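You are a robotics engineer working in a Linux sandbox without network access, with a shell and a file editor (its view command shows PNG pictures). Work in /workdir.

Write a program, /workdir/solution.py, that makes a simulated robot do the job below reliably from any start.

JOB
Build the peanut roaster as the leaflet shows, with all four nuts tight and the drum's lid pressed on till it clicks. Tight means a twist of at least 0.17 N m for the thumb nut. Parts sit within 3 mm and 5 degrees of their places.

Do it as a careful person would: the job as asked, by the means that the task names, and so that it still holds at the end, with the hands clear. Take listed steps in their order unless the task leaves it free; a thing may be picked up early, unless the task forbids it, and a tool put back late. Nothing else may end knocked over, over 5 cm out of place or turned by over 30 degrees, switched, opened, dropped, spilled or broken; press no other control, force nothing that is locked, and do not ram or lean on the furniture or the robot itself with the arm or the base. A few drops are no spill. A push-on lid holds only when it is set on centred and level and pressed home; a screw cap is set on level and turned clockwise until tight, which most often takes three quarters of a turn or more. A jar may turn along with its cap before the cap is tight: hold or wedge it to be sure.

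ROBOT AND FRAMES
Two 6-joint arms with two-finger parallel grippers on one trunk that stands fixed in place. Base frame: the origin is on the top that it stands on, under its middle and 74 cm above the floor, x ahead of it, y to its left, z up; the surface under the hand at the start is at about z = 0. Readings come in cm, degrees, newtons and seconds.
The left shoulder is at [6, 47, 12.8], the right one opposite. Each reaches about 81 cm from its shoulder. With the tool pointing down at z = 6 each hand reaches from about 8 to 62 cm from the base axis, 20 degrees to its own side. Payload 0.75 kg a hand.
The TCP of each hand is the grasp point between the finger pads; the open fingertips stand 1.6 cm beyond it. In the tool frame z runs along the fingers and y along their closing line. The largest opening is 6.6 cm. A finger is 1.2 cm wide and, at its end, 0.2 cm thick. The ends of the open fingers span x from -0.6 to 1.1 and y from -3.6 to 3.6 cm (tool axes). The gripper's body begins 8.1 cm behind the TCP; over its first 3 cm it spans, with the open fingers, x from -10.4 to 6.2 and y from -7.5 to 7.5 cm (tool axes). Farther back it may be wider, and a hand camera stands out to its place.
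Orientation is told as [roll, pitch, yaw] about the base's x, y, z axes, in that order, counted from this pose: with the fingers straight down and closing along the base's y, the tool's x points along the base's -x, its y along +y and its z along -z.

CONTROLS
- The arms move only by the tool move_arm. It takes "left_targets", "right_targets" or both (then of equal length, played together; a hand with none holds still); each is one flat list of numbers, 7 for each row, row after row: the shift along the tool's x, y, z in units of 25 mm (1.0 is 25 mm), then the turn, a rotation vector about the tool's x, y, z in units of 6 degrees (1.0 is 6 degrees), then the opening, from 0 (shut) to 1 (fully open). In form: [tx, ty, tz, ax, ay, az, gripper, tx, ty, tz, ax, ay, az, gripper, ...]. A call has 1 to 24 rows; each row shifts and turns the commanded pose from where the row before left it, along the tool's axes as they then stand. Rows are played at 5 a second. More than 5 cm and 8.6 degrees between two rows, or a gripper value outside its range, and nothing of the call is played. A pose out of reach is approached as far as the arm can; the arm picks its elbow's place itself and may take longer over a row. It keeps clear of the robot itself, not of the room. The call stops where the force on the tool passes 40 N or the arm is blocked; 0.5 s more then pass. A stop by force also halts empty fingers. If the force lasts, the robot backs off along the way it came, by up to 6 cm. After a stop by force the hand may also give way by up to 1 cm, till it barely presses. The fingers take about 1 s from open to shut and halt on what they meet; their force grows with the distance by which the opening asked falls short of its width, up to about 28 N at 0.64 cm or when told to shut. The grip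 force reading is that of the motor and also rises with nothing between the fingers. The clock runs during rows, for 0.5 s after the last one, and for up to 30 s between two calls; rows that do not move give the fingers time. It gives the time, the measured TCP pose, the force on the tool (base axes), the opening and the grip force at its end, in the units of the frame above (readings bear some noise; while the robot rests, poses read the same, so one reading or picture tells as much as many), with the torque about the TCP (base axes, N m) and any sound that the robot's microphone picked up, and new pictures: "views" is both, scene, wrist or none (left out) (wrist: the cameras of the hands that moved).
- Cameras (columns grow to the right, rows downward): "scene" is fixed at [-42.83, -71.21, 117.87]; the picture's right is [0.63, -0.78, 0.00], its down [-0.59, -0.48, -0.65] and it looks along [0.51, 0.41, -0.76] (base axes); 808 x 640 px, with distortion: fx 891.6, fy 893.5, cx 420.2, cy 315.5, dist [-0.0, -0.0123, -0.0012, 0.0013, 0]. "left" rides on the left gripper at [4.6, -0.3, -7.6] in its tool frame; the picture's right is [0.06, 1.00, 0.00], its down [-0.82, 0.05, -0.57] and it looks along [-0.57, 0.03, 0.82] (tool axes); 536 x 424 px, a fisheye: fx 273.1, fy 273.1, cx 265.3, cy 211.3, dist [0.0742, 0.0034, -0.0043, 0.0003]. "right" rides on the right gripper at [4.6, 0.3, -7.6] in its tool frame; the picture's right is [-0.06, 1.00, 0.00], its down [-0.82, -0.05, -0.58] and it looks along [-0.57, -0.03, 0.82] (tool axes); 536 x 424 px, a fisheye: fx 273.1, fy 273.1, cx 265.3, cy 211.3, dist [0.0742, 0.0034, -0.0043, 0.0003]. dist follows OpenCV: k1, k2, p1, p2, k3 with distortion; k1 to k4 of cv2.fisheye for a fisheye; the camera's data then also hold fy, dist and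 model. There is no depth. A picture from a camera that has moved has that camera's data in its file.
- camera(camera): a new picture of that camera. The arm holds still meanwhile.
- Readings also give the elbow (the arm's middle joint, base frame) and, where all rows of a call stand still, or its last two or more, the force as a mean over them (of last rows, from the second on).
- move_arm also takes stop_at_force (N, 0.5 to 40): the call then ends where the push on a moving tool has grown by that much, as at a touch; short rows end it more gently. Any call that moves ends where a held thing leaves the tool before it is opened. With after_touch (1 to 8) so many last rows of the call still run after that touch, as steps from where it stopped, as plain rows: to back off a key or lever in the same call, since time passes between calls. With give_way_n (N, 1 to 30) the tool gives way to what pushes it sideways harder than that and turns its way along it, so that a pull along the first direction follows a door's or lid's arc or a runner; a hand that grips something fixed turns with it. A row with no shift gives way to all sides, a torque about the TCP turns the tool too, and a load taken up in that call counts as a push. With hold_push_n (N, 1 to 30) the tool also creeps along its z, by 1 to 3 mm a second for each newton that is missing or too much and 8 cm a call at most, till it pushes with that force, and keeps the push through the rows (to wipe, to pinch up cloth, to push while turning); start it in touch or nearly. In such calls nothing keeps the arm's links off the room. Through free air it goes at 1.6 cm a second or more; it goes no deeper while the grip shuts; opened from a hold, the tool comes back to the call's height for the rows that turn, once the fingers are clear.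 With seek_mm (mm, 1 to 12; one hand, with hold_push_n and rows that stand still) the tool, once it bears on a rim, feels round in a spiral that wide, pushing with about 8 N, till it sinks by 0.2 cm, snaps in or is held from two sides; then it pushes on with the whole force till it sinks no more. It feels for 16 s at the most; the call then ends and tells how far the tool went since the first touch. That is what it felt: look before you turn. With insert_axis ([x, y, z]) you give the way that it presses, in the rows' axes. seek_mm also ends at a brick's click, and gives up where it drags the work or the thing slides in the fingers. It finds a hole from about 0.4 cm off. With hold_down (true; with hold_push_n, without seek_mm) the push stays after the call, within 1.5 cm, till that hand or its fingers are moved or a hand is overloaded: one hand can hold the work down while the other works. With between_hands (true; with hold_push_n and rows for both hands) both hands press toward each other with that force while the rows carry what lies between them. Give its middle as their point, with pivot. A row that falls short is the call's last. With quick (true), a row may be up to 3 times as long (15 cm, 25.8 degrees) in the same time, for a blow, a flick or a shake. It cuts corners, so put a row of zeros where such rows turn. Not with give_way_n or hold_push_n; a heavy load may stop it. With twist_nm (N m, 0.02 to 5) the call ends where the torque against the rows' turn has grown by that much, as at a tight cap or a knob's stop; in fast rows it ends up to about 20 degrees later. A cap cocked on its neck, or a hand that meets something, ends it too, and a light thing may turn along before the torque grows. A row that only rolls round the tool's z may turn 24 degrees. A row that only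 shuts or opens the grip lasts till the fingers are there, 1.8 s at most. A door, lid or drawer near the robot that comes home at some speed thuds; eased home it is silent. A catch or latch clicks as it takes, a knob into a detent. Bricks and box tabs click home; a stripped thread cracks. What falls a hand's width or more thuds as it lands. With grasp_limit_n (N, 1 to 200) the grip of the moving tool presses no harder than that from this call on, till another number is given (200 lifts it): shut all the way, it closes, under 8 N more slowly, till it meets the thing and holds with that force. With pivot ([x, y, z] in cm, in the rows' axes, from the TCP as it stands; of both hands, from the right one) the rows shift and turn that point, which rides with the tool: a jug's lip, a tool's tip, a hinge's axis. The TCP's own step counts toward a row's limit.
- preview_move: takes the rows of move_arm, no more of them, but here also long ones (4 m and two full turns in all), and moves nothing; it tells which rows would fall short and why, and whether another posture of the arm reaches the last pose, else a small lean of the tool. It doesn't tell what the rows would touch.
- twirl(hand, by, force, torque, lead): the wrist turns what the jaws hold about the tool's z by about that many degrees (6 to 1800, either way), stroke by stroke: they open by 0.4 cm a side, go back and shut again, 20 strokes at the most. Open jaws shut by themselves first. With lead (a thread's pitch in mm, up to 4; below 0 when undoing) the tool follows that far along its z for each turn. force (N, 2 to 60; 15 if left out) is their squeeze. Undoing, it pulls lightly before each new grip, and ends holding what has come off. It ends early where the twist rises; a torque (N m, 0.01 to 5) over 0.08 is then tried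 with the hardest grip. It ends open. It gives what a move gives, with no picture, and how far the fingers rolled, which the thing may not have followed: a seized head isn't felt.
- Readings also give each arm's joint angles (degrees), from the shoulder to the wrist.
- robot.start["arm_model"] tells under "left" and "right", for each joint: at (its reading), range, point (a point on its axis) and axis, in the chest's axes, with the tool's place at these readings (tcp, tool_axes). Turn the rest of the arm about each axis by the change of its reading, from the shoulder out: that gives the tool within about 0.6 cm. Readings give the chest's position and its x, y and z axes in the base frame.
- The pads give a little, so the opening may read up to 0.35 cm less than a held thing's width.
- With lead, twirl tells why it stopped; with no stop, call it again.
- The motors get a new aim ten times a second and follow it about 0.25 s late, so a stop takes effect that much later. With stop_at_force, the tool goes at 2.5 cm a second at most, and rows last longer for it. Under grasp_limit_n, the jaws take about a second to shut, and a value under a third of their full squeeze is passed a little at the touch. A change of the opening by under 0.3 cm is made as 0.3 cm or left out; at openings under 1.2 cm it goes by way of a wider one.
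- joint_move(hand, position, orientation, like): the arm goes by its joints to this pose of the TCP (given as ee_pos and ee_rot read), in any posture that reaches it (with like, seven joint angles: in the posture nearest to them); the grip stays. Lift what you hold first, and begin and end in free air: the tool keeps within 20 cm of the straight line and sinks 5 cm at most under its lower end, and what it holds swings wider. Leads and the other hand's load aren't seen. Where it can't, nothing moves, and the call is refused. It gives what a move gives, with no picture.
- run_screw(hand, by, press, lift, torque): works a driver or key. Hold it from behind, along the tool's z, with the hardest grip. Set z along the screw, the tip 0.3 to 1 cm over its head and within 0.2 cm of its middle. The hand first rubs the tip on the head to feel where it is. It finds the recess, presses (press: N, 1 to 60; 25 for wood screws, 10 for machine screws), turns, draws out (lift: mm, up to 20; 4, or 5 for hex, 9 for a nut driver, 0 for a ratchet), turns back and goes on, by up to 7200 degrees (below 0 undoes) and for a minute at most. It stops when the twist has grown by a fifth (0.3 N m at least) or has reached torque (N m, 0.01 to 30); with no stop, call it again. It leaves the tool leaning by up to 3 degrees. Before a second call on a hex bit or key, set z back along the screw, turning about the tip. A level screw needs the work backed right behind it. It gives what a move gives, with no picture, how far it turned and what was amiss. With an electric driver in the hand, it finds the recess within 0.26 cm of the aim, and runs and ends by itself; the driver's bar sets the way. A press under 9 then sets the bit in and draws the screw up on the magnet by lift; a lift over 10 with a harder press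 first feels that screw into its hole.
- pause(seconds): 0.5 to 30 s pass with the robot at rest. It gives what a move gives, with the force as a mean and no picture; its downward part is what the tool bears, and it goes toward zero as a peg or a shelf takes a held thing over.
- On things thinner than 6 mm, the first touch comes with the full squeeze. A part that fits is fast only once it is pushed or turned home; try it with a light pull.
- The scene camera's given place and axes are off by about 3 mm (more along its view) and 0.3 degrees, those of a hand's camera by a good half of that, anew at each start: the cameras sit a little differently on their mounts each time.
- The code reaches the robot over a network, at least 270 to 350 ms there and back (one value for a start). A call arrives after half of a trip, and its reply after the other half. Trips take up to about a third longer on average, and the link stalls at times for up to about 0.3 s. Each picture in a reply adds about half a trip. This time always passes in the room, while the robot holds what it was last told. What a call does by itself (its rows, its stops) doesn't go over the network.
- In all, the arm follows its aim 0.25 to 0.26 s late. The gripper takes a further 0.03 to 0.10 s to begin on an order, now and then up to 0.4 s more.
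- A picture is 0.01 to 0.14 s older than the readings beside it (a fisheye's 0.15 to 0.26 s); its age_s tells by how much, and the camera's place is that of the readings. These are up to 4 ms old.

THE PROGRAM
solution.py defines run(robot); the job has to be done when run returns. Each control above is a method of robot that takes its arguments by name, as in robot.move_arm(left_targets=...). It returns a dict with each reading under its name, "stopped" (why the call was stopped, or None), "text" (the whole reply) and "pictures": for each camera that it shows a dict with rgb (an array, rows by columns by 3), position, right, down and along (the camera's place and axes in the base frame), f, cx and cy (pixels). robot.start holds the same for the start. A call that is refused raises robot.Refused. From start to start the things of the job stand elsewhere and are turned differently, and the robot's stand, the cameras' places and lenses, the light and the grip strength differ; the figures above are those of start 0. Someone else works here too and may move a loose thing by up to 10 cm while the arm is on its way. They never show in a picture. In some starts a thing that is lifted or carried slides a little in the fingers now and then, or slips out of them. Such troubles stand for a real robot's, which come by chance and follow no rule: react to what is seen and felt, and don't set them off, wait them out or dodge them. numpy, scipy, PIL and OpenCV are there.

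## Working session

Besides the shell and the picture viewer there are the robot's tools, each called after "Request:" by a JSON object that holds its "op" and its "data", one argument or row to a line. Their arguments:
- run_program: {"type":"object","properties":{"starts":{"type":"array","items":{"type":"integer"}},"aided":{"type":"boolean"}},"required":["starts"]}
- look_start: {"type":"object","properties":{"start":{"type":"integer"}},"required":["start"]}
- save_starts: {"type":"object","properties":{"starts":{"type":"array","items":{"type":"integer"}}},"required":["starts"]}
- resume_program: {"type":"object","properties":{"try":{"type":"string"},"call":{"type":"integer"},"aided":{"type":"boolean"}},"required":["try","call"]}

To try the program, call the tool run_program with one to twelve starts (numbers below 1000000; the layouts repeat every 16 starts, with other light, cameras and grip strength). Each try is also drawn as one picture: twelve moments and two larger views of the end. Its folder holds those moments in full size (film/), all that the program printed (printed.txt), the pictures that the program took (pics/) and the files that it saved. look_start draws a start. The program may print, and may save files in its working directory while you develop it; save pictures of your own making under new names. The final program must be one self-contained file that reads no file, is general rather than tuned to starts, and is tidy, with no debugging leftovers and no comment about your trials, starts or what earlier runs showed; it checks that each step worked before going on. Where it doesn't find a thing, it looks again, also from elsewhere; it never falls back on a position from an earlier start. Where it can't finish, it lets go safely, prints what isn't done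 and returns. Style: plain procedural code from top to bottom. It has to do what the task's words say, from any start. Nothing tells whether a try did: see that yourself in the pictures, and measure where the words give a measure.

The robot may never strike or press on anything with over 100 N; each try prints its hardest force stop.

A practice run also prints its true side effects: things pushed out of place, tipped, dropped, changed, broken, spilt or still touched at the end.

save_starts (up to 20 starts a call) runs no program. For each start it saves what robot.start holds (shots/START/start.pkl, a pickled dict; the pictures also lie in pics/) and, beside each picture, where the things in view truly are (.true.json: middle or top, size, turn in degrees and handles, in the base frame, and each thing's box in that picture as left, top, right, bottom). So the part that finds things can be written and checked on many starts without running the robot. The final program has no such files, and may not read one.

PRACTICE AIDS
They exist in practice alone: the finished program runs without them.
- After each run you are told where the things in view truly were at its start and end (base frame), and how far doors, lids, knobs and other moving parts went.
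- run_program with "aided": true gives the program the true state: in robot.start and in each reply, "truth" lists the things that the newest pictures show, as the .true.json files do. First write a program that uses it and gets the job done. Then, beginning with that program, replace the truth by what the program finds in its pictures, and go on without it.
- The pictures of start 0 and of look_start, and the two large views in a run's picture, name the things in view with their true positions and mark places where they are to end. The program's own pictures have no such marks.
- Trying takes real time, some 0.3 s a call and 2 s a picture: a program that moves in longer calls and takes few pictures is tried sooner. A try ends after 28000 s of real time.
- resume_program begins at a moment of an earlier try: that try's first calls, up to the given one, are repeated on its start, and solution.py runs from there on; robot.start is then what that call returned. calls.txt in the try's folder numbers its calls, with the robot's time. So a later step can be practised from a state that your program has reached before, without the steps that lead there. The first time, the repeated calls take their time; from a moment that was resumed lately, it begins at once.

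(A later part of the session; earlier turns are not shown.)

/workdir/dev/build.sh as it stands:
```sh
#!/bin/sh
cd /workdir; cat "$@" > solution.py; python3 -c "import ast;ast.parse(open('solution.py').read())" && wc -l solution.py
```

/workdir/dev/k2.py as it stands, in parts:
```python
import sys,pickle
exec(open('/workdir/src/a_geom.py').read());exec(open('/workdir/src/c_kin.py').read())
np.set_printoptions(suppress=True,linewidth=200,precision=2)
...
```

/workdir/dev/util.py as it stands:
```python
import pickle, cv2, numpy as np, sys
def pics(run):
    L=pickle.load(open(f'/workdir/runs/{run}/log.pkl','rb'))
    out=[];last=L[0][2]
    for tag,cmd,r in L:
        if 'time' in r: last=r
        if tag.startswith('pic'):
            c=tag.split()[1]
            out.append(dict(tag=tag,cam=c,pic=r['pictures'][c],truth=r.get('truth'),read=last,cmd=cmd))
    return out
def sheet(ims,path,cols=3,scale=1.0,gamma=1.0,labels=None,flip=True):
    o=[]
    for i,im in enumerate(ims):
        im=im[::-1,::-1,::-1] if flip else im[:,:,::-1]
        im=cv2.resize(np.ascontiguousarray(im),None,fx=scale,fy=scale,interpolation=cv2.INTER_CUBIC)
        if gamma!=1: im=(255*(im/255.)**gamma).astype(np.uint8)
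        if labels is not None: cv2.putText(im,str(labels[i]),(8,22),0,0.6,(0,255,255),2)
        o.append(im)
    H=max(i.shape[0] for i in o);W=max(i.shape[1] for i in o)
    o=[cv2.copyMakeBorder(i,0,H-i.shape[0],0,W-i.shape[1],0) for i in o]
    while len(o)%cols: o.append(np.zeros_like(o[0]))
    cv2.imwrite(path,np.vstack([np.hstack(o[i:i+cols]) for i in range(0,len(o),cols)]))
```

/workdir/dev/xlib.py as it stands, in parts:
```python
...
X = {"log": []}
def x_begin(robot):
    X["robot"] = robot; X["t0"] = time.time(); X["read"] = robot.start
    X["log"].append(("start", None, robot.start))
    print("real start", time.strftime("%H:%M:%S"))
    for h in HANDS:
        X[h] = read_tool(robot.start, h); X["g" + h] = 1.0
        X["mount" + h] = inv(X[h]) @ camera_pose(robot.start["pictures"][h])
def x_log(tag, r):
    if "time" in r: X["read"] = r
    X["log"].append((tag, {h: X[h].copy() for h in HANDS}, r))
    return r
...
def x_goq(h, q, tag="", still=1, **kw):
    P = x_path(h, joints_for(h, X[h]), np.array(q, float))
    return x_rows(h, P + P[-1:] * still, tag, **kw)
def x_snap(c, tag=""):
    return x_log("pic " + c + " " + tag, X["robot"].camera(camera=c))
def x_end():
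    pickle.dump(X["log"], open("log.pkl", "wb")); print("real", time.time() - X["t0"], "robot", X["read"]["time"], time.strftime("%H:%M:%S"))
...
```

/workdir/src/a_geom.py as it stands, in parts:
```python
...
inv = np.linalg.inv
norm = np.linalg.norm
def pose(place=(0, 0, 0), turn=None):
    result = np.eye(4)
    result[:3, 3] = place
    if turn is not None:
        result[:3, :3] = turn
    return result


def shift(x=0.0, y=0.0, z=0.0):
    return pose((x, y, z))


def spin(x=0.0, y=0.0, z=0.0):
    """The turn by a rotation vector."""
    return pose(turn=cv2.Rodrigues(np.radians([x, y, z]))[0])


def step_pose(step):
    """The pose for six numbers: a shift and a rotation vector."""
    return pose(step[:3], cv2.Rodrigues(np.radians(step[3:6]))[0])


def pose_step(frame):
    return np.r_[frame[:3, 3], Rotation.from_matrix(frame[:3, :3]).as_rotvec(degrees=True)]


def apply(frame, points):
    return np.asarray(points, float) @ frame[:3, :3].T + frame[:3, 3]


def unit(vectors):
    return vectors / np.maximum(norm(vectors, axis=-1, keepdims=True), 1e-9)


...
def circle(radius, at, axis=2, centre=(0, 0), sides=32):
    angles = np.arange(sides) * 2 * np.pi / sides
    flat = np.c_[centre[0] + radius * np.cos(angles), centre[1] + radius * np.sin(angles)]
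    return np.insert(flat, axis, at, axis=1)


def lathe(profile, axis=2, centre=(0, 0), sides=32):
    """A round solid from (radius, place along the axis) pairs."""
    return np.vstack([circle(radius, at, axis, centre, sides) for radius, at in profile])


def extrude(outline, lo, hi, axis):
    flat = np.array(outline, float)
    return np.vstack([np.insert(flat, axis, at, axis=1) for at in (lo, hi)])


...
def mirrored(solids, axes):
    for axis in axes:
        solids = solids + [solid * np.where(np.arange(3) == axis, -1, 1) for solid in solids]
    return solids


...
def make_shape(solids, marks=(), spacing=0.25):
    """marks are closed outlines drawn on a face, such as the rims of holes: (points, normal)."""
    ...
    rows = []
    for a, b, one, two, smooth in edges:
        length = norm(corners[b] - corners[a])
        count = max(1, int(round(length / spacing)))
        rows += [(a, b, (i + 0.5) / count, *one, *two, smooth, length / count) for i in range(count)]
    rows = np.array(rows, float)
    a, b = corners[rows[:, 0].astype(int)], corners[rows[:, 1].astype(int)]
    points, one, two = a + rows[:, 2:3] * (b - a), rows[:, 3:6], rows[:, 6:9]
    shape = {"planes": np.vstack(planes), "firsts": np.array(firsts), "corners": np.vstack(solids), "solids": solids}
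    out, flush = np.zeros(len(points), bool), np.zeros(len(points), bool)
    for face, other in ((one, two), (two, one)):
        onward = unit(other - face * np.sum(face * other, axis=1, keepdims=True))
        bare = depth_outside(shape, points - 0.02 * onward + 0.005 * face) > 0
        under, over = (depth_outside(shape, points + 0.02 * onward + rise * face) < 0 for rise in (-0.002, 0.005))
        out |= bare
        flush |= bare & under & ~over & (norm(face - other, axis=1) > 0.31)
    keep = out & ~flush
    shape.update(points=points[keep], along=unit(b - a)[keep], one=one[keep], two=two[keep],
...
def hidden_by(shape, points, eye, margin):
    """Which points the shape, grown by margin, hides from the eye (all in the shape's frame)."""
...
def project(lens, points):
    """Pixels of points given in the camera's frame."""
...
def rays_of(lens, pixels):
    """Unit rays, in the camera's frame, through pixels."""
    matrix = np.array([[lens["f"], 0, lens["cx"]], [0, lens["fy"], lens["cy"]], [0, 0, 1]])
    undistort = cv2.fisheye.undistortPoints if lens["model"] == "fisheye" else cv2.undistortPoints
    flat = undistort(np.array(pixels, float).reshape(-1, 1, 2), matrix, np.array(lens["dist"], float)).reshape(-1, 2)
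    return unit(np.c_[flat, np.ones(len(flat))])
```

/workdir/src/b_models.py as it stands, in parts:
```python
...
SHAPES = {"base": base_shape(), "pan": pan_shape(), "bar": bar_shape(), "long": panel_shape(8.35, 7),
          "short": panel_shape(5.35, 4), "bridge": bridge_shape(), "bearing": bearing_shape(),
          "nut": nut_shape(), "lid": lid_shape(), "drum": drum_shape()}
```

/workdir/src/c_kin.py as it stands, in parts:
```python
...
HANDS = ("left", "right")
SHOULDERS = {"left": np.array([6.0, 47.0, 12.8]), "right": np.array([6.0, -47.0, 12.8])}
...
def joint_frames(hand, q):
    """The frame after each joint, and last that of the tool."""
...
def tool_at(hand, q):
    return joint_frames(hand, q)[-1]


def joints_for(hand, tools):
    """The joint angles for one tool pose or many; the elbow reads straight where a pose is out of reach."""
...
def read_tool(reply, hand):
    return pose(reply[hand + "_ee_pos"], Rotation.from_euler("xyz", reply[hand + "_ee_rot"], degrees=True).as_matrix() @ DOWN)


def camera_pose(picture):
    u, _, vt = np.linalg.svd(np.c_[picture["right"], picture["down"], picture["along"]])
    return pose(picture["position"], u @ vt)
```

```bash
cd /workdir; cat > src/d_see.py <<'EOF'


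# ---------------------------------------------------------------- fitting shapes to pictures
# A view holds a picture, its lens, the camera's pose and the shapes of the fingers in front of it.


def make_view(picture, camera, fingers=()):
    tone = np.sqrt(picture["rgb"].astype(np.float32) / 255 + 0.02)
    return {"lens": picture, "tone": cv2.GaussianBlur(tone, (0, 0), 0.6), "camera": camera, "fingers": list(fingers)}


def pixels_of(view, points):
    return project(view["lens"], apply(inv(view["camera"]), points))


def in_picture(view, pixels, border=4):
    height, width = view["tone"].shape[:2]
    return np.all((pixels > border) & (pixels < [width - 1 - border, height - 1 - border]), axis=-1)


def unhidden(view, points, blockers, margin=0.04):
    """Which points neither the fingers nor the blockers, pairs of shape and pose, hide."""
    free = np.ones(len(points), bool)
    for (shape, frame), grow in [(item, 0.08) for item in view["fingers"]] + [(item, margin) for item in blockers]:
        local, eye = apply(inv(frame), points), apply(inv(frame), view["camera"][:3, 3])
        rays = local - eye
        nearest = eye + rays * np.clip(rays @ (shape["middle"] - eye) / np.sum(rays * rays, axis=1), 0, 1)[:, None]
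        near = np.nonzero(free & (norm(nearest - shape["middle"], axis=1) < shape["radius"] + grow))[0]
        if len(near):
            free[near] = ~hidden_by(shape, local[near], eye, grow)
    return free


def visible_edges(view, shape, frame, blockers=()):
    """The numbers of the shape's edge samples that show in the view."""
    eye = apply(inv(frame), view["camera"][:3, 3])
    sight = eye - shape["points"]
    one, two = np.sum(shape["one"] * sight, axis=1) > 0, np.sum(shape["two"] * sight, axis=1) > 0
    seen = np.nonzero(np.where(shape["smooth"], one != two, one | two))[0]
    seen = seen[in_picture(view, pixels_of(view, apply(frame, shape["points"][seen])))]
    seen = seen[unhidden(view, apply(frame, shape["points"][seen]), blockers)]
    return seen[~hidden_by(shape, shape["points"][seen], eye, -0.012)]


def edge_lines(view, shape, frame, seen):
    """Pixels, normals and lengths in the picture of edge samples."""
    pixels = pixels_of(view, apply(frame, shape["points"][seen]))
    run = (pixels_of(view, apply(frame, shape["points"][seen] + 0.01 * shape["along"][seen])) - pixels) / 0.01
    return pixels, unit(run)[:, ::-1] * [-1, 1], norm(run, axis=1) * shape["length"][seen]


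def match_edges(view, pixels, normals, spread):
    """How far along each normal the likeliest edge of the picture lies, and how sure that is."""
    steps = np.arange(-np.ceil(2.5 * spread) - 1, np.ceil(2.5 * spread) + 1.1, 0.5)
    profile = 0
    for aside in (-1, 0, 1):
        where = (pixels + aside * normals[:, ::-1] * [-1, 1])[:, None] + steps[None, :, None] * normals[:, None]
        profile = profile + cv2.remap(view["tone"], where.astype(np.float32), None, cv2.INTER_CUBIC, borderMode=cv2.BORDER_REPLICATE) / 3
    slope = norm(profile[:, 2:] - profile[:, :-2], axis=2)
    before, here, after = slope[:, :-2], slope[:, 1:-1], slope[:, 2:]
    peak = (here > before) & (here >= after) & (here > 0.01)
    offsets = steps[2:-2] + 0.25 * peak * (before - after) / np.minimum(before - 2 * here + after, -1e-9)
    merit = peak * here ** 1.5 / (here ** 1.5 + 0.05 ** 1.5) * np.exp(-0.5 * (offsets / spread) ** 2)
    best = np.arange(len(pixels)), merit.argmax(axis=1)
    return offsets[best], merit[best]


def fit_shape(views, shape, frame, doubt, blockers=(), spreads=(4, 3, 2, 1.5, 1, 1), prior=None):
    """Move the shape till its edges lie on those of the views.

    doubt says how far it may be from the prior pose, in cm and degrees along and about its own axes.
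    Gives the pose, how well its edges were found, the length of edge in view and the information on the pose.
    """
    prior = frame if prior is None else prior
    firmness = 1 / np.array(doubt, float) ** 2
    nudges = [step_pose(row) for row in np.diag([0.001] * 3 + [0.01] * 3)]
    for spread in spreads:
        slopes, misses, merits, lengths = [np.zeros((0, 6))], [[]], [[]], [[]]
        for view in views:
            seen = visible_edges(view, shape, frame, blockers)
            if len(seen):
                pixels, normals, length = edge_lines(view, shape, frame, seen)
                offsets, merit = match_edges(view, pixels, normals, spread)
                moved = pixels_of(view, np.array([apply(frame @ nudge, shape["points"][seen]) for nudge in nudges]))
                slopes.append(np.sum((moved - pixels) * normals, axis=2).T / ([0.001] * 3 + [0.01] * 3))
                misses.append(offsets), merits.append(merit), lengths.append(np.minimum(length, 6))
        slopes, misses, merits, lengths = (np.concatenate(rows) for rows in (slopes, misses, merits, lengths))
        step, off = np.zeros(6), pose_step(inv(prior) @ frame)
        for _ in range(5):
            weights = merits * lengths / (1 + (2 * (misses - slopes @ step) / spread) ** 2) / (4 * spread)
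            information = (slopes.T * weights) @ slopes
            step = np.linalg.solve(information + np.diag(firmness), (slopes.T * weights) @ misses - firmness * off)
        frame = frame @ step_pose(step)
    return {"pose": frame, "score": merits @ lengths / max(lengths.sum(), 1.0), "length": lengths.sum(), "information": information}


def edge_maps(view):
    """For eight directions, how much of an edge across that direction each pixel shows."""
    if "maps" not in view:
        tone = cv2.GaussianBlur(view["tone"], (0, 0), 0.8)
        dx, dy = cv2.Sobel(tone, -1, 1, 0) / 4, cv2.Sobel(tone, -1, 0, 1) / 4
        slopes = [norm(np.float32(np.cos(angle)) * dx + np.float32(np.sin(angle)) * dy, axis=2) for angle in np.arange(8) * np.pi / 8]
        clear = [np.maximum(slopes[k] - 1.5 * slopes[k - 4], 0) for k in range(8)]
        view["maps"] = np.array([cv2.GaussianBlur(edge / (edge + 0.04), (0, 0), 1.2) for edge in clear])
    return view["maps"]


def slide_shape(view, shape, frame, reach, blockers=()):
    """Slide the shape across the picture by up to reach pixels to where its edges fit best; gives the merit and the pose."""
    seen = visible_edges(view, shape, frame, blockers)
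    if len(seen) < 5:
        return 0.0, frame
    seen = seen[::max(1, len(seen) // 250)]
    pixels, normals, lengths = edge_lines(view, shape, frame, seen)
    if view.get("padding", -1) < reach:
        view["padding"], view["padded"] = reach, np.pad(edge_maps(view), ((0, 0), (reach, reach), (reach, reach)))
    ways = np.round(np.arctan2(normals[:, 1], normals[:, 0]) / np.pi * 8).astype(int) % 8
    total, size = 0, 2 * reach + 1
    for way, (x, y), length in zip(ways, np.round(pixels).astype(int) + view["padding"] - reach, lengths.astype(np.float32)):
        total = total + length * view["padded"][way, y:y + size, x:x + size]
    down, right = np.unravel_index(total.argmax(), total.shape)
    start, end = rays_of(view["lens"], pixels.mean(axis=0) + [[0, 0], [right - reach, down - reach]])
    swing = view["camera"] @ spin(*np.degrees(np.cross(start, end))) @ inv(view["camera"])
    return total.max() / lengths.sum(), swing @ frame
EOF
python3 - <<'EOF'
s=open('/workdir/src/a_geom.py').read()
s=s.replace('''    shape = {"planes": np.vstack(planes), "firsts": np.array(firsts), "corners": np.vstack(solids), "solids": solids}
''','''    middle = (corners.min(axis=0) + corners.max(axis=0)) / 2
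    shape = {"planes": np.vstack(planes), "firsts": np.array(firsts), "corners": np.vstack(solids), "solids": solids,
             "middle": middle, "radius": norm(corners - middle, axis=1).max()}
''')
open('/workdir/src/a_geom.py','w').write(s)
EOF
cat >> src/b_models.py <<'EOF'


def finger_shape():
    """The finger on the tool's +y side, with the jaws shut."""
    blade = [[x, y, 1.6 - back] for back in (0, 5.6) for x in (0.83 + 0.181 * back, -0.17 - 0.374 * back)
             for y in (0.104 * back - 0.02, 0.14 + 0.464 * back)]
    root = extrude([(-2.2, -4), (1.9, -4), (2.6, -6), (-2.45, -5.9), (-2.3, -8.1), (2.3, -8.1)], 0.4, 2.9, 1)
    return [np.array(blade), root, lathe([(0.85, 0.4), (0.85, 2.6)], 1, (2.2, -5.45), 12)]


def jaws_shape(opening):
    return make_shape(mirrored([solid + [0, opening / 2, 0] for solid in finger_shape()], [1]), spacing=0.15)
EOF
cat > dev/off.py <<'EOF'
import sys,pickle,time,glob,os
sys.path.insert(0,'/workdir/dev')
from util import sheet
for f in ('a_geom','b_models','c_kin','d_see'): exec(open(f'/workdir/src/{f}.py').read())
np.set_printoptions(suppress=True,linewidth=200,precision=2)
def precise(r,h):
    T=read_tool(r,h);q0=joints_for(h,T);s=[1]*6 if h=='right' else [-1,1,1,-1,1,-1]
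    qr=np.delete(r[h+'_joint angles'],2)*s
    def res(q):
        F=joint_frames(h,q);d=pose_step(inv(T)@F[-1])
        return np.r_[d[:3]/0.01,d[3:]/0.1,(F[2][:3,3]-r[h+'_elbow'])/0.03,(q-qr)/0.12]
    return least_squares(res,q0).x
def draw(view,items,scale=2,crop=None,gamma=0.65,blockers=()):
    im=(255*(view['lens']['rgb']/255.)**gamma).astype(np.uint8)
    im=cv2.resize(im,None,fx=scale,fy=scale,interpolation=cv2.INTER_CUBIC)
    allp=[]
    for shape,T,col in items:
        idx=visible_edges(view,shape,T,blockers)
        px=pixels_of(view,apply(T,shape['points'][idx]));allp.append(px)
        for p in (px+0.5)*scale-0.5: cv2.circle(im,(int(round(p[0]*16)),int(round(p[1]*16))),10,col,-1,cv2.LINE_AA,4)
    if crop=='auto':
        a=np.vstack(allp);lo=np.maximum(a.min(0)-12,0);hi=a.max(0)+12;crop=(lo[0],lo[1],hi[0],hi[1])
    if crop is not None: im=im[int(crop[1]*scale):int(crop[3]*scale),int(crop[0]*scale):int(crop[2]*scale)]
    return im
EOF
cat > dev/k3.py <<'EOF'
exec(open('/workdir/dev/off.py').read())
out={}
J=jaws_shape(6.6)
for st in sys.argv[1:]:
    L=pickle.load(open(f'runs/005_start{st}/log.pkl','rb'))
    b=[t for t in L[0][2]['truth'] if t['name']=='roaster base'][0]
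    W=shift(*b['centre'][:2])@spin(z=b['yaw']);rows=[];t0=time.time();prevq={}
    for tag,cmd,r in L[1:]:
        if not tag.startswith('pic'): last=r;continue
        h=tag.split()[1];p=r['pictures'][h];C=camera_pose(p);T=read_tool(last,h)
        v=make_view(p,C,[(J,T)])
        best=max((slide_shape(v,SHAPES['base'],W@spin(z=a)@shift(*(apply(inv(W),C[:3,3])*k)),45) for a in(-3,0,3) for k in(-0.04,0,0.04)),key=lambda x:x[0])
        f=fit_shape([v],SHAPES['base'],best[1],[3,3,3,8,8,8],spreads=(6,5,4,3,3,2,2,1.5,1,1))
        Ct=W@inv(f['pose'])@C;D=Ct@inv(C)
        rows.append(dict(h=h,tag=tag,C=C,T=T,q=precise(last,h),cmd=joints_for(h,cmd[h]),rel=inv(C)@f['pose'],info=f['information'],score=f['score'],length=f['length'],W=W))
        print(st,tag,round(best[0],2),round(f['score'],2),int(f['length']),'tcp err',(D@T)[:3,3]-T[:3,3],'rot',pose_step(D)[3:],rows[-1]['q'].round(0),'sd',np.sqrt(np.diag(inv(f['information']+1e-6*np.eye(6)))).round(3)[[2,3,4]])
    print(time.time()-t0);pickle.dump(rows,open(f'/tmp/k3_{st}.pkl','wb'))
EOF
python3 dev/k3.py 0; (python3 dev/k3.py 2 4 5 > /tmp/k3.txt)
```

```text
0 pic left arrive 0.39 0.63 2517 tcp err [0.44 0.72 0.1 ] rot [1.62 1.15 0.08] [-61.  23.  74.   0.  85. -16.] sd [0.03 0.12 0.1 ]
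0 pic left jump 0.39 0.64 2224 tcp err [0.43 0.79 0.03] rot [1.62 1.17 0.16] [-62.  24.  73.  -1.  84. -15.] sd [0.03 0.13 0.11]
0 pic left jump 0.38 0.66 2336 tcp err [0.42 0.73 0.01] rot [1.49 1.1  0.07] [-61.  26.  72.  -2.  81. -14.] sd [0.02 0.11 0.1 ]
0 pic left jump 0.39 0.52 2402 tcp err [0.54 0.3  0.12] rot [2.24 1.64 0.63] [-63.  27.  72.  -2.  81. -15.] sd [0.03 0.14 0.15]
0 pic left jump 0.41 0.66 2351 tcp err [0.43 0.75 0.06] rot [1.54 1.1  0.08] [-62.  27.  72.  -2.  83. -13.] sd [0.02 0.11 0.1 ]
0 pic left jump 0.4 0.65 2592 tcp err [0.36 0.73 0.02] rot [1.47 1.05 0.14] [-60.  29.  69.  -1.  82. -15.] sd [0.02 0.11 0.09]
0 pic left jump 0.39 0.64 2866 tcp err [0.34 0.7  0.  ] rot [1.41 1.26 0.2 ] [-59.  28.  69.   1.  83. -13.] sd [0.02 0.1  0.08]
0 pic left jump 0.4 0.64 2450 tcp err [ 0.42  0.71 -0.01] rot [1.54 1.2  0.09] [-60.  27.  67.  -1.  82. -14.] sd [0.02 0.13 0.11]
0 pic left view 0.38 0.65 2483 tcp err [ 0.56  0.54 -0.49] rot [1.34 1.28 0.01] [-61. -22. 122.   1.  39.  12.] sd [0.03 0.13 0.11]
0 pic left view 0.33 0.6 2666 tcp err [0.54 0.72 0.26] rot [1.86 0.71 0.25] [ -74.   27.   63.    3.   99. -104.] sd [0.02 0.14 0.13]
0 pic left view 0.37 0.65 2082 tcp err [0.64 0.77 0.21] rot [ 1.77  1.15 -0.07] [-69.  26.  63.  -7.  97.  25.] sd [0.03 0.12 0.13]
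0 pic left view 0.42 0.65 1988 tcp err [ 0.17  0.28 -0.43] rot [ 0.8   1.71 -0.54] [-42. -25. 135. -20.  37.  17.] sd [0.03 0.14 0.16]
0 pic left view 0.43 0.64 2304 tcp err [ 0.15  0.16 -0.25] rot [ 0.38  1.77 -1.02] [-30. -16. 116. -38.  59.  60.] sd [0.04 0.15 0.12]
0 pic left view 0.36 0.64 1523 tcp err [0.36 0.79 0.03] rot [ 1.76 -0.    0.58] [-73.   8.  93.  12.  84. -65.] sd [0.05 0.19 0.2 ]
0 pic left view 0.37 0.61 2582 tcp err [ 0.7   0.62 -0.2 ] rot [1.8  1.06 0.31] [-73.   0.  89.   4.  63. -39.] sd [0.04 0.16 0.15]
0 pic left view 0.39 0.66 2806 tcp err [ 0.68  0.62 -0.43] rot [1.53 0.93 0.5 ] [-65. -15. 124.  16.  32. -38.] sd [0.02 0.1  0.09]
0 pic left view 0.34 0.59 3351 tcp err [ 0.6   0.62 -0.04] rot [1.84 0.84 0.39] [ -74.   23.   74.    6.   68. -132.] sd [0.02 0.1  0.12]
0 pic left view 0.33 0.59 2488 tcp err [0.49 0.8  0.06] rot [1.6  0.9  0.12] [ -68.   24.   61.    4.   94. -107.] sd [0.03 0.17 0.17]
0 pic left view 0.38 0.61 2342 tcp err [ 0.5   0.78 -0.04] rot [1.56 1.   0.09] [-66.  24.  68.  -2.  82. -27.] sd [0.03 0.14 0.14]
0 pic left view 0.43 0.69 2092 tcp err [ 0.27  0.61 -0.02] rot [ 1.15  1.39 -0.6 ] [-42.  17.  66. -28. 103.  66.] sd [0.04 0.16 0.15]
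0 pic left view 0.35 0.62 2407 tcp err [0.59 0.81 0.19] rot [ 1.58  0.97 -0.06] [-67.  42.  34.  -5. 111.  12.] sd [0.02 0.13 0.13]
0 pic left view 0.39 0.64 1929 tcp err [ 0.57  0.72 -0.34] rot [1.39 1.16 0.14] [-64. -18. 110.   1.  71.   8.] sd [0.05 0.18 0.16]
0 pic left view 0.4 0.66 2285 tcp err [ 0.31  0.47 -0.38] rot [ 1.07  1.53 -0.52] [-49. -11. 106. -18.  60.  26.] sd [0.03 0.15 0.12]
0 pic left view 0.37 0.61 2574 tcp err [0.39 0.66 0.04] rot [ 1.64  1.25 -0.26] [-59.  17.  71. -10.  86. -80.] sd [0.03 0.14 0.16]
0 pic left view 0.36 0.58 2459 tcp err [0.35 0.72 0.18] rot [ 1.54  1.01 -0.29] [-57.  36.  41. -11. 112. -91.] sd [0.03 0.17 0.16]
0 pic left view 0.41 0.65 1992 tcp err [ 0.3   0.61 -0.18] rot [ 1.31  1.41 -0.26] [-48.   1.  86. -10.  81.  -0.] sd [0.04 0.18 0.16]
0 pic right arrive 0.34 0.55 2498 tcp err [ 0.66 -0.26 -0.15] rot [-3.76 -2.45  1.2 ] [59. 16. 86.  0. 80. 14.] sd [0.03 0.13 0.09]
0 pic right stair 0.35 0.57 2456 tcp err [ 0.66 -0.25 -0.17] rot [-3.78 -2.47  1.23] [59. 16. 85.  1. 81. 14.] sd [0.03 0.13 0.09]
0 pic right stair 0.33 0.58 2510 tcp err [ 0.67 -0.26 -0.13] rot [-3.81 -2.45  1.26] [59. 17. 85.  1. 81. 15.] sd [0.02 0.13 0.09]
0 pic right stair 0.34 0.57 2500 tcp err [ 0.66 -0.27 -0.13] rot [-3.77 -2.37  1.3 ] [59. 17. 85.  2. 81. 14.] sd [0.03 0.13 0.09]
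0 pic right stair 0.33 0.54 2483 tcp err [ 0.65 -0.29 -0.17] rot [-3.75 -2.39  1.28] [59. 17. 85.  1. 81. 14.] sd [0.02 0.13 0.09]
0 pic right stair 0.36 0.58 2512 tcp err [ 0.66 -0.27 -0.18] rot [-3.73 -2.43  1.25] [59. 17. 85.  0. 80. 13.] sd [0.02 0.13 0.09]
0 pic right stair 0.35 0.55 2576 tcp err [ 0.62 -0.27 -0.18] rot [-3.7  -2.46  1.17] [58. 17. 84. -0. 80. 13.] sd [0.02 0.12 0.09]
0 pic right jump 0.34 0.57 2338 tcp err [ 0.64 -0.26 -0.22] rot [-3.68 -2.5   1.26] [59. 16. 85.  0. 78. 12.] sd [0.03 0.12 0.1 ]
0 pic right jump 0.37 0.55 2458 tcp err [ 0.63 -0.24 -0.29] rot [-3.62 -2.56  1.18] [61. 14. 86.  2. 76. 12.] sd [0.03 0.13 0.12]
0 pic right jump 0.34 0.53 2371 tcp err [ 0.64 -0.25 -0.23] rot [-3.59 -2.52  1.13] [60. 15. 86.  0. 77. 12.] sd [0.03 0.13 0.11]
0 pic right jump 0.35 0.56 2581 tcp err [ 0.65 -0.29 -0.13] rot [-3.75 -2.46  1.51] [59. 17. 88.  1. 79. 12.] sd [0.02 0.12 0.08]
0 pic right jump 0.34 0.54 2781 tcp err [ 0.68 -0.31 -0.11] rot [-3.73 -2.66  1.59] [61. 17. 90.  1. 80. 13.] sd [0.02 0.11 0.08]
0 pic right jump 0.33 0.54 2995 tcp err [ 0.67 -0.34 -0.11] rot [-3.68 -2.7   1.7 ] [61. 17. 90.  1. 80. 14.] sd [0.02 0.1  0.07]
0 pic right jump 0.33 0.55 2664 tcp err [ 0.7  -0.3  -0.16] rot [-3.64 -2.62  1.6 ] [62. 18. 88.  3. 82. 16.] sd [0.02 0.12 0.09]
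0 pic right view 0.34 0.57 2258 tcp err [ 0.4  -0.21 -0.32] rot [-4.67 -1.1   0.4 ] [36. -2. 89. 10. 91. 26.] sd [0.05 0.19 0.17]
0 pic right view 0.41 0.56 3032 tcp err [ 0.2  -0.43 -0.77] rot [-3.81 -1.97  1.39] [ 53.  27.  68.  21.  82. -18.] sd [0.02 0.13 0.13]
0 pic right view 0.35 0.54 1980 tcp err [0.88 0.02 0.21] rot [-2.81 -3.68  0.16] [ 73.  21.  69. -13. 104.  52.] sd [0.05 0.18 0.19]
0 pic right view 0.32 0.56 2047 tcp err [ 0.73 -0.13 -0.38] rot [-4.19 -2.8   0.02] [ 56.  21.  61.   6. 108.  90.] sd [0.04 0.2  0.19]
0 pic right view 0.35 0.59 2776 tcp err [ 1.04 -0.19 -0.31] rot [-3.35 -3.39 -0.14] [ 72.  29.  53.   2.  97. 141.] sd [0.03 0.13 0.13]
0 pic right view 0.3 0.54 1733 tcp err [ 1.1  -0.04 -0.  ] rot [-3.5  -3.33  0.04] [ 68.  -0.  86.  -4. 100.  66.] sd [0.05 0.24 0.18]
0 pic right view 0.36 0.54 1828 tcp err [ 0.48 -0.31 -0.15] rot [-4.16 -1.6   0.33] [ 46.   2.  88.  -1.  81. -15.] sd [0.05 0.2  0.2 ]
0 pic right view 0.33 0.55 1999 tcp err [ 0.47 -0.34 -0.1 ] rot [-4.39 -1.57 -0.56] [ 47.  15.  62.  -2.  94. -93.] sd [0.06 0.23 0.2 ]
0 pic right view 0.3 0.53 1973 tcp err [ 0.85 -0.36  0.04] rot [-3.4  -2.75 -0.42] [ 66.   1.  84. -14.  84. -77.] sd [0.05 0.22 0.2 ]
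0 pic right view 0.31 0.56 2350 tcp err [ 0.87 -0.06  0.05] rot [-3.56 -2.93  0.45] [ 63.   4.  91. -11.  80.  37.] sd [0.03 0.13 0.12]
0 pic right view 0.35 0.58 3147 tcp err [ 0.7  -0.28  0.  ] rot [-2.98 -3.12  0.21] [ 69.  23.  68. -11.  90. -13.] sd [0.02 0.12 0.12]
0 pic right view 0.34 0.6 2544 tcp err [0.8  0.16 0.13] rot [-2.59 -3.8   0.41] [ 73.  18.  80. -23.  69.  90.] sd [0.02 0.12 0.15]
0 pic right view 0.37 0.61 2456 tcp err [ 1.11 -0.16  0.22] rot [-2.48 -3.61 -0.96] [ 81.  32.  47. -15.  99. 168.] sd [0.03 0.14 0.14]
0 pic right view 0.35 0.62 2955 tcp err [ 0.65 -0.06 -0.13] rot [-3.02 -3.29 -0.76] [69. 36. 42. -8. 98. 68.] sd [0.02 0.1  0.14]
0 pic right view 0.31 0.55 2084 tcp err [ 0.61 -0.2  -0.64] rot [-3.41 -2.78  0.43] [64. 11. 73. 14. 84. 33.] sd [0.04 0.18 0.2 ]
0 pic right view 0.33 0.54 2238 tcp err [ 0.39 -0.17 -0.66] rot [-4.47 -1.73  0.8 ] [45. 14. 75. 20. 92. 39.] sd [0.04 0.18 0.15]
0 pic right view 0.36 0.59 2255 tcp err [0.87 0.14 0.34] rot [-2.42 -3.67 -0.75] [ 76.  27.  58. -24.  90.  96.] sd [0.03 0.17 0.18]
0 pic right view 0.32 0.57 2048 tcp err [ 1.02 -0.09  0.06] rot [-2.73 -3.3   0.57] [ 73. -33. 129. -19.  60.  14.] sd [0.04 0.18 0.14]
20.38834834098816
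```

```bash
cd /workdir; cat > dev/k4.py <<'EOF'
exec(open('/workdir/dev/off.py').read())
def loads(h,q):
    F=joint_frames(h,q);out=[]
    masses=[(1,0.8,F[1]@shift(z=20)),(2,0.7,F[3]@shift(z=18)),(4,0.9,F[5]@shift(z=9))]
    for j,ax in enumerate((2,1,1,2,1,2)):
        a=F[j][:3,ax];p=F[j][:3,3]
        out.append(sum(np.cross(M[:3,3]-p,[0,0,-m])@a for k,m,M in masses if k>=j)/50)
    return np.array(out)
def model(h,r,p,use):
    q=r['q']+p['off']+p['sag']*r['load']+p['back']*r['dir']+p['gain']*(r['q']-[0,10,80,0,85,0])/100
    F=joint_frames(h,q)
    T=F[-1].copy();T[:3,3]+=p['len'][0]*F[1][:3,2]+p['len'][1]*F[3][:3,2]
    S=pose(SHOULDERS[h]);T=S@step_pose(p['root'])@inv(S)@T
    return T@step_pose(p['cam'])@inv(tool_at(h,r['q']))@r['C']
size=dict(off=6,sag=6,back=6,gain=6,len=2,root=6,cam=6)
sd=dict(off=3,sag=2,back=0.3,gain=1,len=0.3,root=np.array([.3,.3,.3,.5,.5,.5]),cam=np.array([.3,.3,.3,1,1,1]))
for st in (0,2,4,5):
  R=pickle.load(open(f'/tmp/k3_{st}.pkl','rb'))
  for h in HANDS:
    rows=[r for r in R if r['h']==h];
    if len(rows)<20: continue
    for i,r in enumerate(rows):
        r['load']=loads(h,r['q']);r['dir']=np.tanh((r['q']-rows[i-1]['q'])/0.5)*('view' in r['tag'])
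        w,V=np.linalg.eigh(r['info']);r['L']=(V*np.sqrt(np.maximum(w,0))).T
    med=np.median([r['score'] for r in rows]);rows=[r for r in rows if r['score']>med-0.08]
    for use in (['off','cam'],['off','cam','sag'],['off','cam','sag','root','len'],['off','cam','sag','back'],['off','cam','sag','gain'],list(size)):
        def unpack(x):
            p={k:np.zeros(n) for k,n in size.items()};i=3
            for k in use: p[k]=x[i:i+size[k]]*sd[k];i+=size[k]
            return p,rows[0]['W']@shift(x[0]*.03,x[1]*.03)@spin(z=x[2]*.3)
        def errs(x):
            p,W=unpack(x);return np.array([pose_step(inv(W)@model(h,r,p,use)@r['rel']) for r in rows])
        def res(x): return np.r_[(errs(x)/[.03,.03,.03,.15,.15,.1]).ravel(),x]
        s=least_squares(res,np.zeros(3+sum(size[k] for k in use)),loss='soft_l1',f_scale=2,max_nfev=12);p,W=unpack(s.x)
        print(st,h,len(rows),'rms',np.sqrt((errs(s.x)**2).mean(0)).round(3),*[f'{k}{p[k]}' for k in use])
EOF
python3 dev/k4.py
```

```text
0 left 25 rms [0.06 0.05 0.09 0.3  0.23 0.11] off[ 0.65  0.16 -0.43  0.06  2.    0.18] cam[-0.06  0.09  0.1   0.22  0.16  0.02]
0 left 25 rms [0.03 0.03 0.03 0.2  0.11 0.07] off[ 0.77  0.19  0.3  -0.05  1.99 -0.23] cam[ 0.03  0.07  0.03  0.13 -0.03 -0.03] sag[-0.   -0.15 -0.43 -0.38 -0.84  0.  ]
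0 left 25 rms [0.03 0.03 0.03 0.16 0.09 0.06] off[ 0.22 -0.3   0.75  0.03  1.89 -0.22] cam[ 0.05  0.06  0.06  0.08 -0.07 -0.02] sag[-0.    0.03 -0.56  0.2   0.16 -0.  ] root[ 0.57 -0.15  0.12 -0.1   0.23  0.01] len[-0.07  0.03]
0 left 25 rms [0.03 0.03 0.03 0.2  0.11 0.07] off[ 0.76  0.19  0.26 -0.05  2.01 -0.25] cam[ 0.03  0.07  0.03  0.13 -0.05 -0.03] sag[ 0.   -0.15 -0.39 -0.19 -1.1  -0.  ] back[-0.01 -0.    0.   -0.01 -0.02 -0.03]
0 left 25 rms [0.03 0.03 0.03 0.2  0.12 0.07] off[ 0.48  0.35  0.19 -0.07  1.92 -0.24] cam[ 0.02  0.06 -0.03  0.11 -0.01 -0.03] sag[ 0.   -0.12 -0.46  0.21 -1.42  0.  ] gain[-0.39 -0.38 -0.13  0.15 -0.1  -0.08]
0 left 25 rms [0.03 0.03 0.02 0.16 0.09 0.06] off[ 0.22 -0.35  0.63  0.03  1.96 -0.23] sag[-0.    0.08 -0.5   0.59 -0.15  0.  ] back[-0.   -0.01  0.01 -0.   -0.03 -0.  ] gain[ 0.02  0.    0.11  0.01  0.1  -0.04] len[-0.08 -0.01] root[ 0.58 -0.18  0.1  -0.09  0.25  0.01] cam[ 0.04  0.06  0.04  0.06 -0.1  -0.03]
0 right 32 rms [0.1  0.05 0.1  0.15 0.19 0.09] off[ 0.77  1.12 -1.27 -4.24  1.98  0.4 ] cam[-0.06  0.26  0.06 -0.1   0.02  0.05]
0 right 32 rms [0.1  0.06 0.05 0.15 0.21 0.07] off[ 0.69  2.03 -1.37 -4.18  1.94  0.38] cam[ 0.07  0.22 -0.02 -0.11 -0.13  0.05] sag[-0.   -0.49 -0.03 -1.91 -0.46  0.  ]
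0 right 32 rms [0.05 0.02 0.04 0.12 0.14 0.07] off[ 0.86  0.95 -0.34 -4.07  1.66  0.55] cam[ 0.07  0.19  0.09 -0.12 -0.22  0.07] sag[ 0.   -0.17  0.03 -0.72 -0.18 -0.  ] root[ 0.33  0.27  0.13 -0.05 -0.07  0.02] len[ 0.07 -0.  ]
0 right 32 rms [0.12 0.06 0.05 0.16 0.22 0.07] off[ 0.67  2.05 -1.21 -4.16  1.84  0.35] cam[ 0.06  0.21 -0.06 -0.09 -0.16  0.05] sag[ 0.   -0.54 -0.04 -1.36 -0.13 -0.  ] back[ 0.02  0.   -0.01  0.08  0.04  0.  ]
0 right 32 rms [0.05 0.04 0.05 0.15 0.2  0.1 ] off[ 1.16  1.94 -1.3  -4.18  1.9   0.45] cam[ 0.    0.19 -0.07 -0.1  -0.13  0.05] sag[-0.   -0.38 -0.14 -0.44 -0.19  0.  ] gain[-0.61 -0.23  0.08  0.4  -0.13 -0.04]
0 right 32 rms [0.02 0.01 0.03 0.09 0.06 0.05] off[ 0.89  0.09 -0.28 -4.12  1.88  0.62] sag[ 0.    0.08 -0.33 -0.59 -0.13  0.  ] back[-0.01 -0.01  0.   -0.   -0.02  0.  ] gain[ 0.12 -0.01  0.57  0.48  0.41  0.05] len[-0.11 -0.2 ] root[ 0.53  0.52  0.09 -0.62  0.27  0.02] cam[ 0.06  0.2  -0.13 -0.15 -0.25  0.07]
2 right 32 rms [0.02 0.02 0.04 0.12 0.09 0.06] off[-1.37 -0.14 -0.2   2.93  1.59 -0.06] cam[-0.16  0.28  0.02  0.06  0.02 -0.  ]
2 right 32 rms [0.02 0.02 0.03 0.11 0.09 0.07] off[-1.39 -0.37 -0.31  2.96  1.6  -0.06] cam[-0.17  0.29  0.05  0.08  0.02 -0.  ] sag[-0.    0.09  0.24  0.85 -0.18  0.  ]
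2 right 32 rms [0.02 0.02 0.02 0.1  0.08 0.06] off[-0.91 -0.61 -0.29  2.87  1.62 -0.11] cam[-0.17  0.3   0.16  0.14 -0.01 -0.01] sag[-0.    0.17  0.35  0.96  0.16 -0.  ] root[ 0.38 -0.27  0.03  0.08  0.21 -0.02] len[0.08 0.1 ]
2 right 32 rms [0.02 0.02 0.03 0.11 0.09 0.07] off[-1.4  -0.39 -0.26  2.96  1.6  -0.07] cam[-0.17  0.29  0.05  0.07  0.02 -0.  ] sag[-0.    0.11  0.18  0.85 -0.28 -0.  ] back[0.   0.02 0.03 0.   0.   0.01]
2 right 32 rms [0.02 0.02 0.03 0.11 0.09 0.07] off[-1.45 -0.78 -0.08  2.97  1.67 -0.06] cam[-0.17  0.29  0.08  0.08  0.01 -0.  ] sag[ 0.    0.41 -0.12  0.61 -0.1  -0.  ] gain[ 0.08 -0.4   0.21 -0.13  0.   -0.  ]
2 right 32 rms [0.02 0.02 0.02 0.09 0.09 0.06] off[-0.92 -0.85 -0.09  2.86  1.61 -0.12] sag[-0.    0.37  0.04  0.92 -0.19 -0.  ] back[ 0.    0.01  0.02  0.01  0.   -0.  ] gain[ 0.03 -0.45 -0.03  0.09 -0.09  0.03] len[0.06 0.06] root[ 0.38 -0.25  0.03  0.05  0.24 -0.03] cam[-0.17  0.3   0.13  0.14  0.   -0.01]
4 left 23 rms [0.03 0.03 0.03 0.17 0.09 0.05] off[-0.96  0.19 -0.23  1.23 -0.92 -2.69] cam[-0.06  0.12 -0.01  0.02  0.03 -0.29]
4 left 23 rms [0.03 0.03 0.03 0.17 0.09 0.04] off[-0.94 -0.01 -0.26  1.19 -0.94 -2.64] cam[-0.07  0.11  0.   -0.    0.02 -0.27] sag[ 0.    0.11  0.11  0.68 -0.38  0.  ]
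4 left 23 rms [0.02 0.02 0.03 0.16 0.08 0.04] off[-0.74  0.01 -0.26  1.23 -0.9  -2.65] cam[-0.07  0.09  0.1  -0.    0.02 -0.27] sag[ 0.    0.01  0.02  0.07 -0.5  -0.  ] root[-0.3   0.2  -0.05  0.09  0.12 -0.02] len[0.15 0.1 ]
4 left 23 rms [0.03 0.03 0.03 0.17 0.11 0.05] off[-0.92 -0.25 -0.12  1.18 -0.93 -2.61] cam[-0.06  0.12  0.01  0.    0.01 -0.28] sag[ 0.    0.2   0.11  1.22 -0.18 -0.  ] back[ 0.01 -0.    0.    0.01  0.01  0.01]
4 left 23 rms [0.02 0.02 0.03 0.17 0.11 0.05] off[-0.7  -0.51 -0.19  1.18 -0.8  -2.6 ] cam[-0.07  0.1   0.09 -0.    0.01 -0.27] sag[0.   0.37 0.06 0.39 0.94 0.  ] gain[ 0.36  0.16  0.5  -0.15  0.41  0.02]
4 left 23 rms [0.02 0.02 0.03 0.16 0.08 0.04] off[-0.72 -0.01 -0.49  1.22 -0.83 -2.64] sag[-0.    0.14  0.01  0.11  0.07  0.  ] back[ 0.   -0.    0.    0.01 -0.    0.  ] gain[ 0.03 -0.01  0.33 -0.02  0.24 -0.01] len[0.04 0.  ] root[-0.25  0.14 -0.01  0.1   0.12 -0.02] cam[-0.07  0.09  0.06  0.    0.01 -0.29]
4 right 32 rms [0.03 0.03 0.05 0.17 0.15 0.07] off[-1.14 -0.05 -0.24  2.45  0.97 -2.62] cam[-0.11 -0.05  0.04 -0.25 -0.36 -0.29]
4 right 32 rms [0.03 0.03 0.03 0.15 0.11 0.05] off[-1.16 -0.43  0.43  2.49  0.8  -2.54] cam[-0.19 -0.01  0.07 -0.21 -0.24 -0.28] sag[-0.    0.1  -0.44  0.28 -0.06  0.  ]
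4 right 32 rms [0.03 0.02 0.04 0.15 0.11 0.06] off[-1.07 -0.21 -0.06  2.43  0.93 -2.61] cam[-0.1  -0.03  0.03 -0.22 -0.37 -0.29] sag[ 0.    0.11 -0.11 -0.11 -0.04 -0.  ] root[ 0.05 -0.01 -0.    0.07  0.07 -0.03] len[0. 0.]
4 right 32 rms [0.03 0.03 0.03 0.16 0.12 0.06] off[-1.15 -0.38  0.21  2.47  0.83 -2.6 ] cam[-0.17 -0.03  0.05 -0.23 -0.27 -0.29] sag[-0.    0.11 -0.25  0.01 -0.14 -0.  ] back[-0.   -0.02 -0.02 -0.01 -0.01 -0.01]
4 right 32 rms [0.03 0.03 0.04 0.19 0.13 0.07] off[-1.08 -0.17 -0.07  2.45  0.89 -2.64] cam[-0.1  -0.03  0.02 -0.24 -0.35 -0.29] sag[-0.    0.08 -0.11 -0.07 -0.04 -0.  ] gain[-0.13  0.03  0.    0.07  0.02 -0.  ]
4 right 32 rms [0.03 0.03 0.03 0.16 0.11 0.06] off[-0.98 -0.2  -0.05  2.42  0.89 -2.59] sag[ 0.    0.1  -0.09 -0.08 -0.02 -0.  ] back[ 0.   -0.01 -0.01 -0.01  0.01  0.  ] gain[-0.13  0.03  0.02  0.08  0.    0.  ] len[0.01 0.  ] root[ 0.05 -0.02  0.    0.06  0.07 -0.03] cam[-0.09 -0.03  0.02 -0.22 -0.36 -0.29]
5 left 26 rms [0.03 0.03 0.04 0.19 0.23 0.09] off[-0.92  0.57 -0.51  3.05  0.46 -3.45] cam[-0.06  0.01  0.16 -0.2   0.04 -0.36]
5 left 26 rms [0.03 0.03 0.03 0.21 0.2  0.08] off[-0.94  0.95 -0.74  3.09  0.4  -3.45] cam[-0.05  0.02  0.03 -0.15  0.02 -0.34] sag[ 0.   -0.13  0.24 -1.96 -1.22  0.  ]
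5 left 26 rms [0.03 0.03 0.03 0.17 0.18 0.08] off[-0.86  0.74 -0.33  3.01  0.44 -3.39] cam[-0.05  0.02  0.07 -0.14 -0.01 -0.38] sag[-0.   -0.07 -0.16 -0.23 -0.06 -0.  ] root[ 0.01 -0.1  -0.    0.06 -0.1  -0.02] len[0.01 0.04]
5 left 26 rms [0.03 0.03 0.03 0.19 0.22 0.09] off[-0.95  1.05 -0.67  3.08  0.44 -3.41] cam[-0.05  0.02  0.07 -0.17  0.02 -0.38] sag[-0.   -0.16 -0.03 -1.74 -0.47 -0.  ] back[-0.02  0.01  0.02 -0.02  0.01  0.01]
5 left 26 rms [0.02 0.03 0.03 0.21 0.2  0.08] off[-1.07  0.15 -0.21  3.1   0.39 -3.47] cam[-0.06  0.02  0.   -0.15  0.02 -0.34] sag[-0.    0.59 -0.57 -0.52 -0.96 -0.  ] gain[-0.21 -1.54 -0.01  0.36 -0.16  0.02]
5 left 26 rms [0.03 0.03 0.03 0.18 0.19 0.09] off[-0.91  0.76 -0.4   3.03  0.42 -3.39] sag[-0.   -0.03 -0.16 -0.1  -0.04 -0.  ] back[-0.02 -0.01  0.    0.01  0.    0.  ] gain[-0.09 -0.05  0.05  0.09  0.04  0.04] len[0.   0.04] root[-0.   -0.07 -0.    0.07 -0.07 -0.03] cam[-0.05  0.02  0.04 -0.15 -0.01 -0.38]
5 right 32 rms [0.02 0.03 0.06 0.35 0.15 0.08] off[ 0.77  0.04 -0.46  0.14 -1.37  0.62] cam[-0.02  0.01 -0.15 -0.04  0.16  0.07]
5 right 32 rms [0.04 0.05 0.06 0.27 0.16 0.08] off[ 0.52 -0.93  0.67  0.24 -1.41  0.58] cam[ 0.01  0.02 -0.1  -0.03  0.13  0.06] sag[ 0.    0.29 -0.55  3.06  0.26  0.  ]
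5 right 32 rms [0.02 0.01 0.02 0.14 0.11 0.07] off[ 0.31 -0.95 -0.45  0.05 -1.31  0.58] cam[-0.01  0.06 -0.08  0.12  0.12  0.06] sag[ 0.    0.13  0.29  0.08 -0.46 -0.  ] root[-0.36 -0.21  0.02 -0.26  0.78  0.01] len[0.04 0.09]
5 right 32 rms [0.03 0.04 0.06 0.28 0.15 0.08] off[ 0.54 -0.96  0.51  0.21 -1.44  0.61] cam[ 0.02  0.01 -0.11 -0.05  0.13  0.07] sag[-0.    0.32 -0.34  2.52  0.3   0.  ] back[ 0.   -0.05 -0.04 -0.03 -0.    0.02]
5 right 32 rms [0.03 0.03 0.06 0.28 0.17 0.08] off[ 0.15 -1.31  0.51  0.21 -1.15  0.61] cam[ 0.01  0.01  0.05 -0.04  0.09  0.07] sag[ 0.    0.46 -0.46  0.5   0.92  0.  ] gain[ 0.63  0.01  0.2  -0.7  -0.05 -0.01]
5 right 32 rms [0.02 0.01 0.02 0.13 0.1  0.06] off[ 0.1  -1.19 -0.28  0.03 -1.24  0.59] sag[-0.    0.3   0.12  0.47 -0.19 -0.  ] back[-0.02 -0.01  0.   -0.01  0.02 -0.02] gain[0.38 0.01 0.24 0.11 0.04 0.04] len[-0.04 -0.02] root[-0.27 -0.05 -0.   -0.18  0.72  0.  ] cam[-0.02  0.05 -0.11  0.1   0.14  0.06]
```

```bash
cd /workdir
cat >> dev/xlib.py <<'EOF'
def x_both(P, tag="", **kw):
    rows = {}
    for h in HANDS:
        rows[h] = []
        for T in P[h]:
            rows[h] += [*(pose_step(inv(X[h]) @ T) / [2.5, 2.5, 2.5, 6, 6, 6]), X["g" + h]]; X[h] = T
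    r = X["robot"].move_arm(**{h + "_targets": [float(v) for v in rows[h]] for h in HANDS}, views=kw.pop("views", "none"), **kw)
    if r["stopped"]: print("STOP", r["stopped"])
    return x_log(tag, r)
EOF
cat > dev/e4.py <<'EOF'
def run(robot):
    x_begin(robot)
    try:
        rng = np.random.default_rng(1)
        home = {"left": down(31, 12, 15, -45), "right": down(33, -9, 15, 90)}
        for h in HANDS: x_goq(h, joints_for(h, down(26, 30 if h == "left" else -30, 24)))
        for h in HANDS: x_goq(h, joints_for(h, home[h]))
        aside = np.array([0.8, 0, 0, 1.5, 0, 1.5])
        def pattern(h, T, name):
            q = joints_for(h, T)
            up = lambda z: joints_for(h, shift(z=z) @ T)
            if name[0] == "v":
                z, n = float(name.split("_")[1]), int(name.split("_")[2])
                Q = [up(z) + aside, up(z) + aside, up(z)] + [up(z * (1 - i / n)) for i in range(1, n + 1)]
            elif name == "dither":
                Q = [q + a * np.array([0.4, -1.2, 1.0, 0.8, -0.8, 0.8]) for a in (1.6, -1.3, 1.0, -0.8, 0.6, -0.4, 0.2, 0)]
            elif name == "all":
                Q = [q + a * np.array([0.8, -2.5, 1.5, 1.5, 1.5, 1.5]) for a in (1, 1, 0.5, 0)]
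            elif name == "allslow":
                Q = [q + a * np.array([0.8, -2.5, 1.5, 1.5, 1.5, 1.5]) for a in (1, 1, 0.8, 0.6, 0.4, 0.2, 0)]
            return [tool_at(h, v) for v in Q]
        for name in ("v_2_1", "v_2_2", "v_2_6", "v_4_3", "dither", "all", "allslow"):
            for i in range(9):
                d = rng.uniform(-1, 1, 6) * [0.15, 0.15, 0.3, 0.3, 0.3, 0.3]
                x_both({h: pattern(h, home[h] @ step_pose(d), name) for h in HANDS}, name)
            x_both({h: [X[h]] * 3 for h in HANDS}, "rest")
        if abs(robot.start["right_ee_pos"][1] + 38.6) < 0.3:
            x_goq("left", joints_for("left", down(25, 24, 22, -90, 30)))
            for yaw in (90, 0, -70):
                x_goq("right", joints_for("right", down(25, -8, 13, yaw))); x_snap("left", "gripper")
            x_snap("scene")
    finally:
        x_end()
EOF
dev/build.sh src/a_geom.py src/c_kin.py dev/xlib.py dev/e4.py
```

```text
330 solution.py
```

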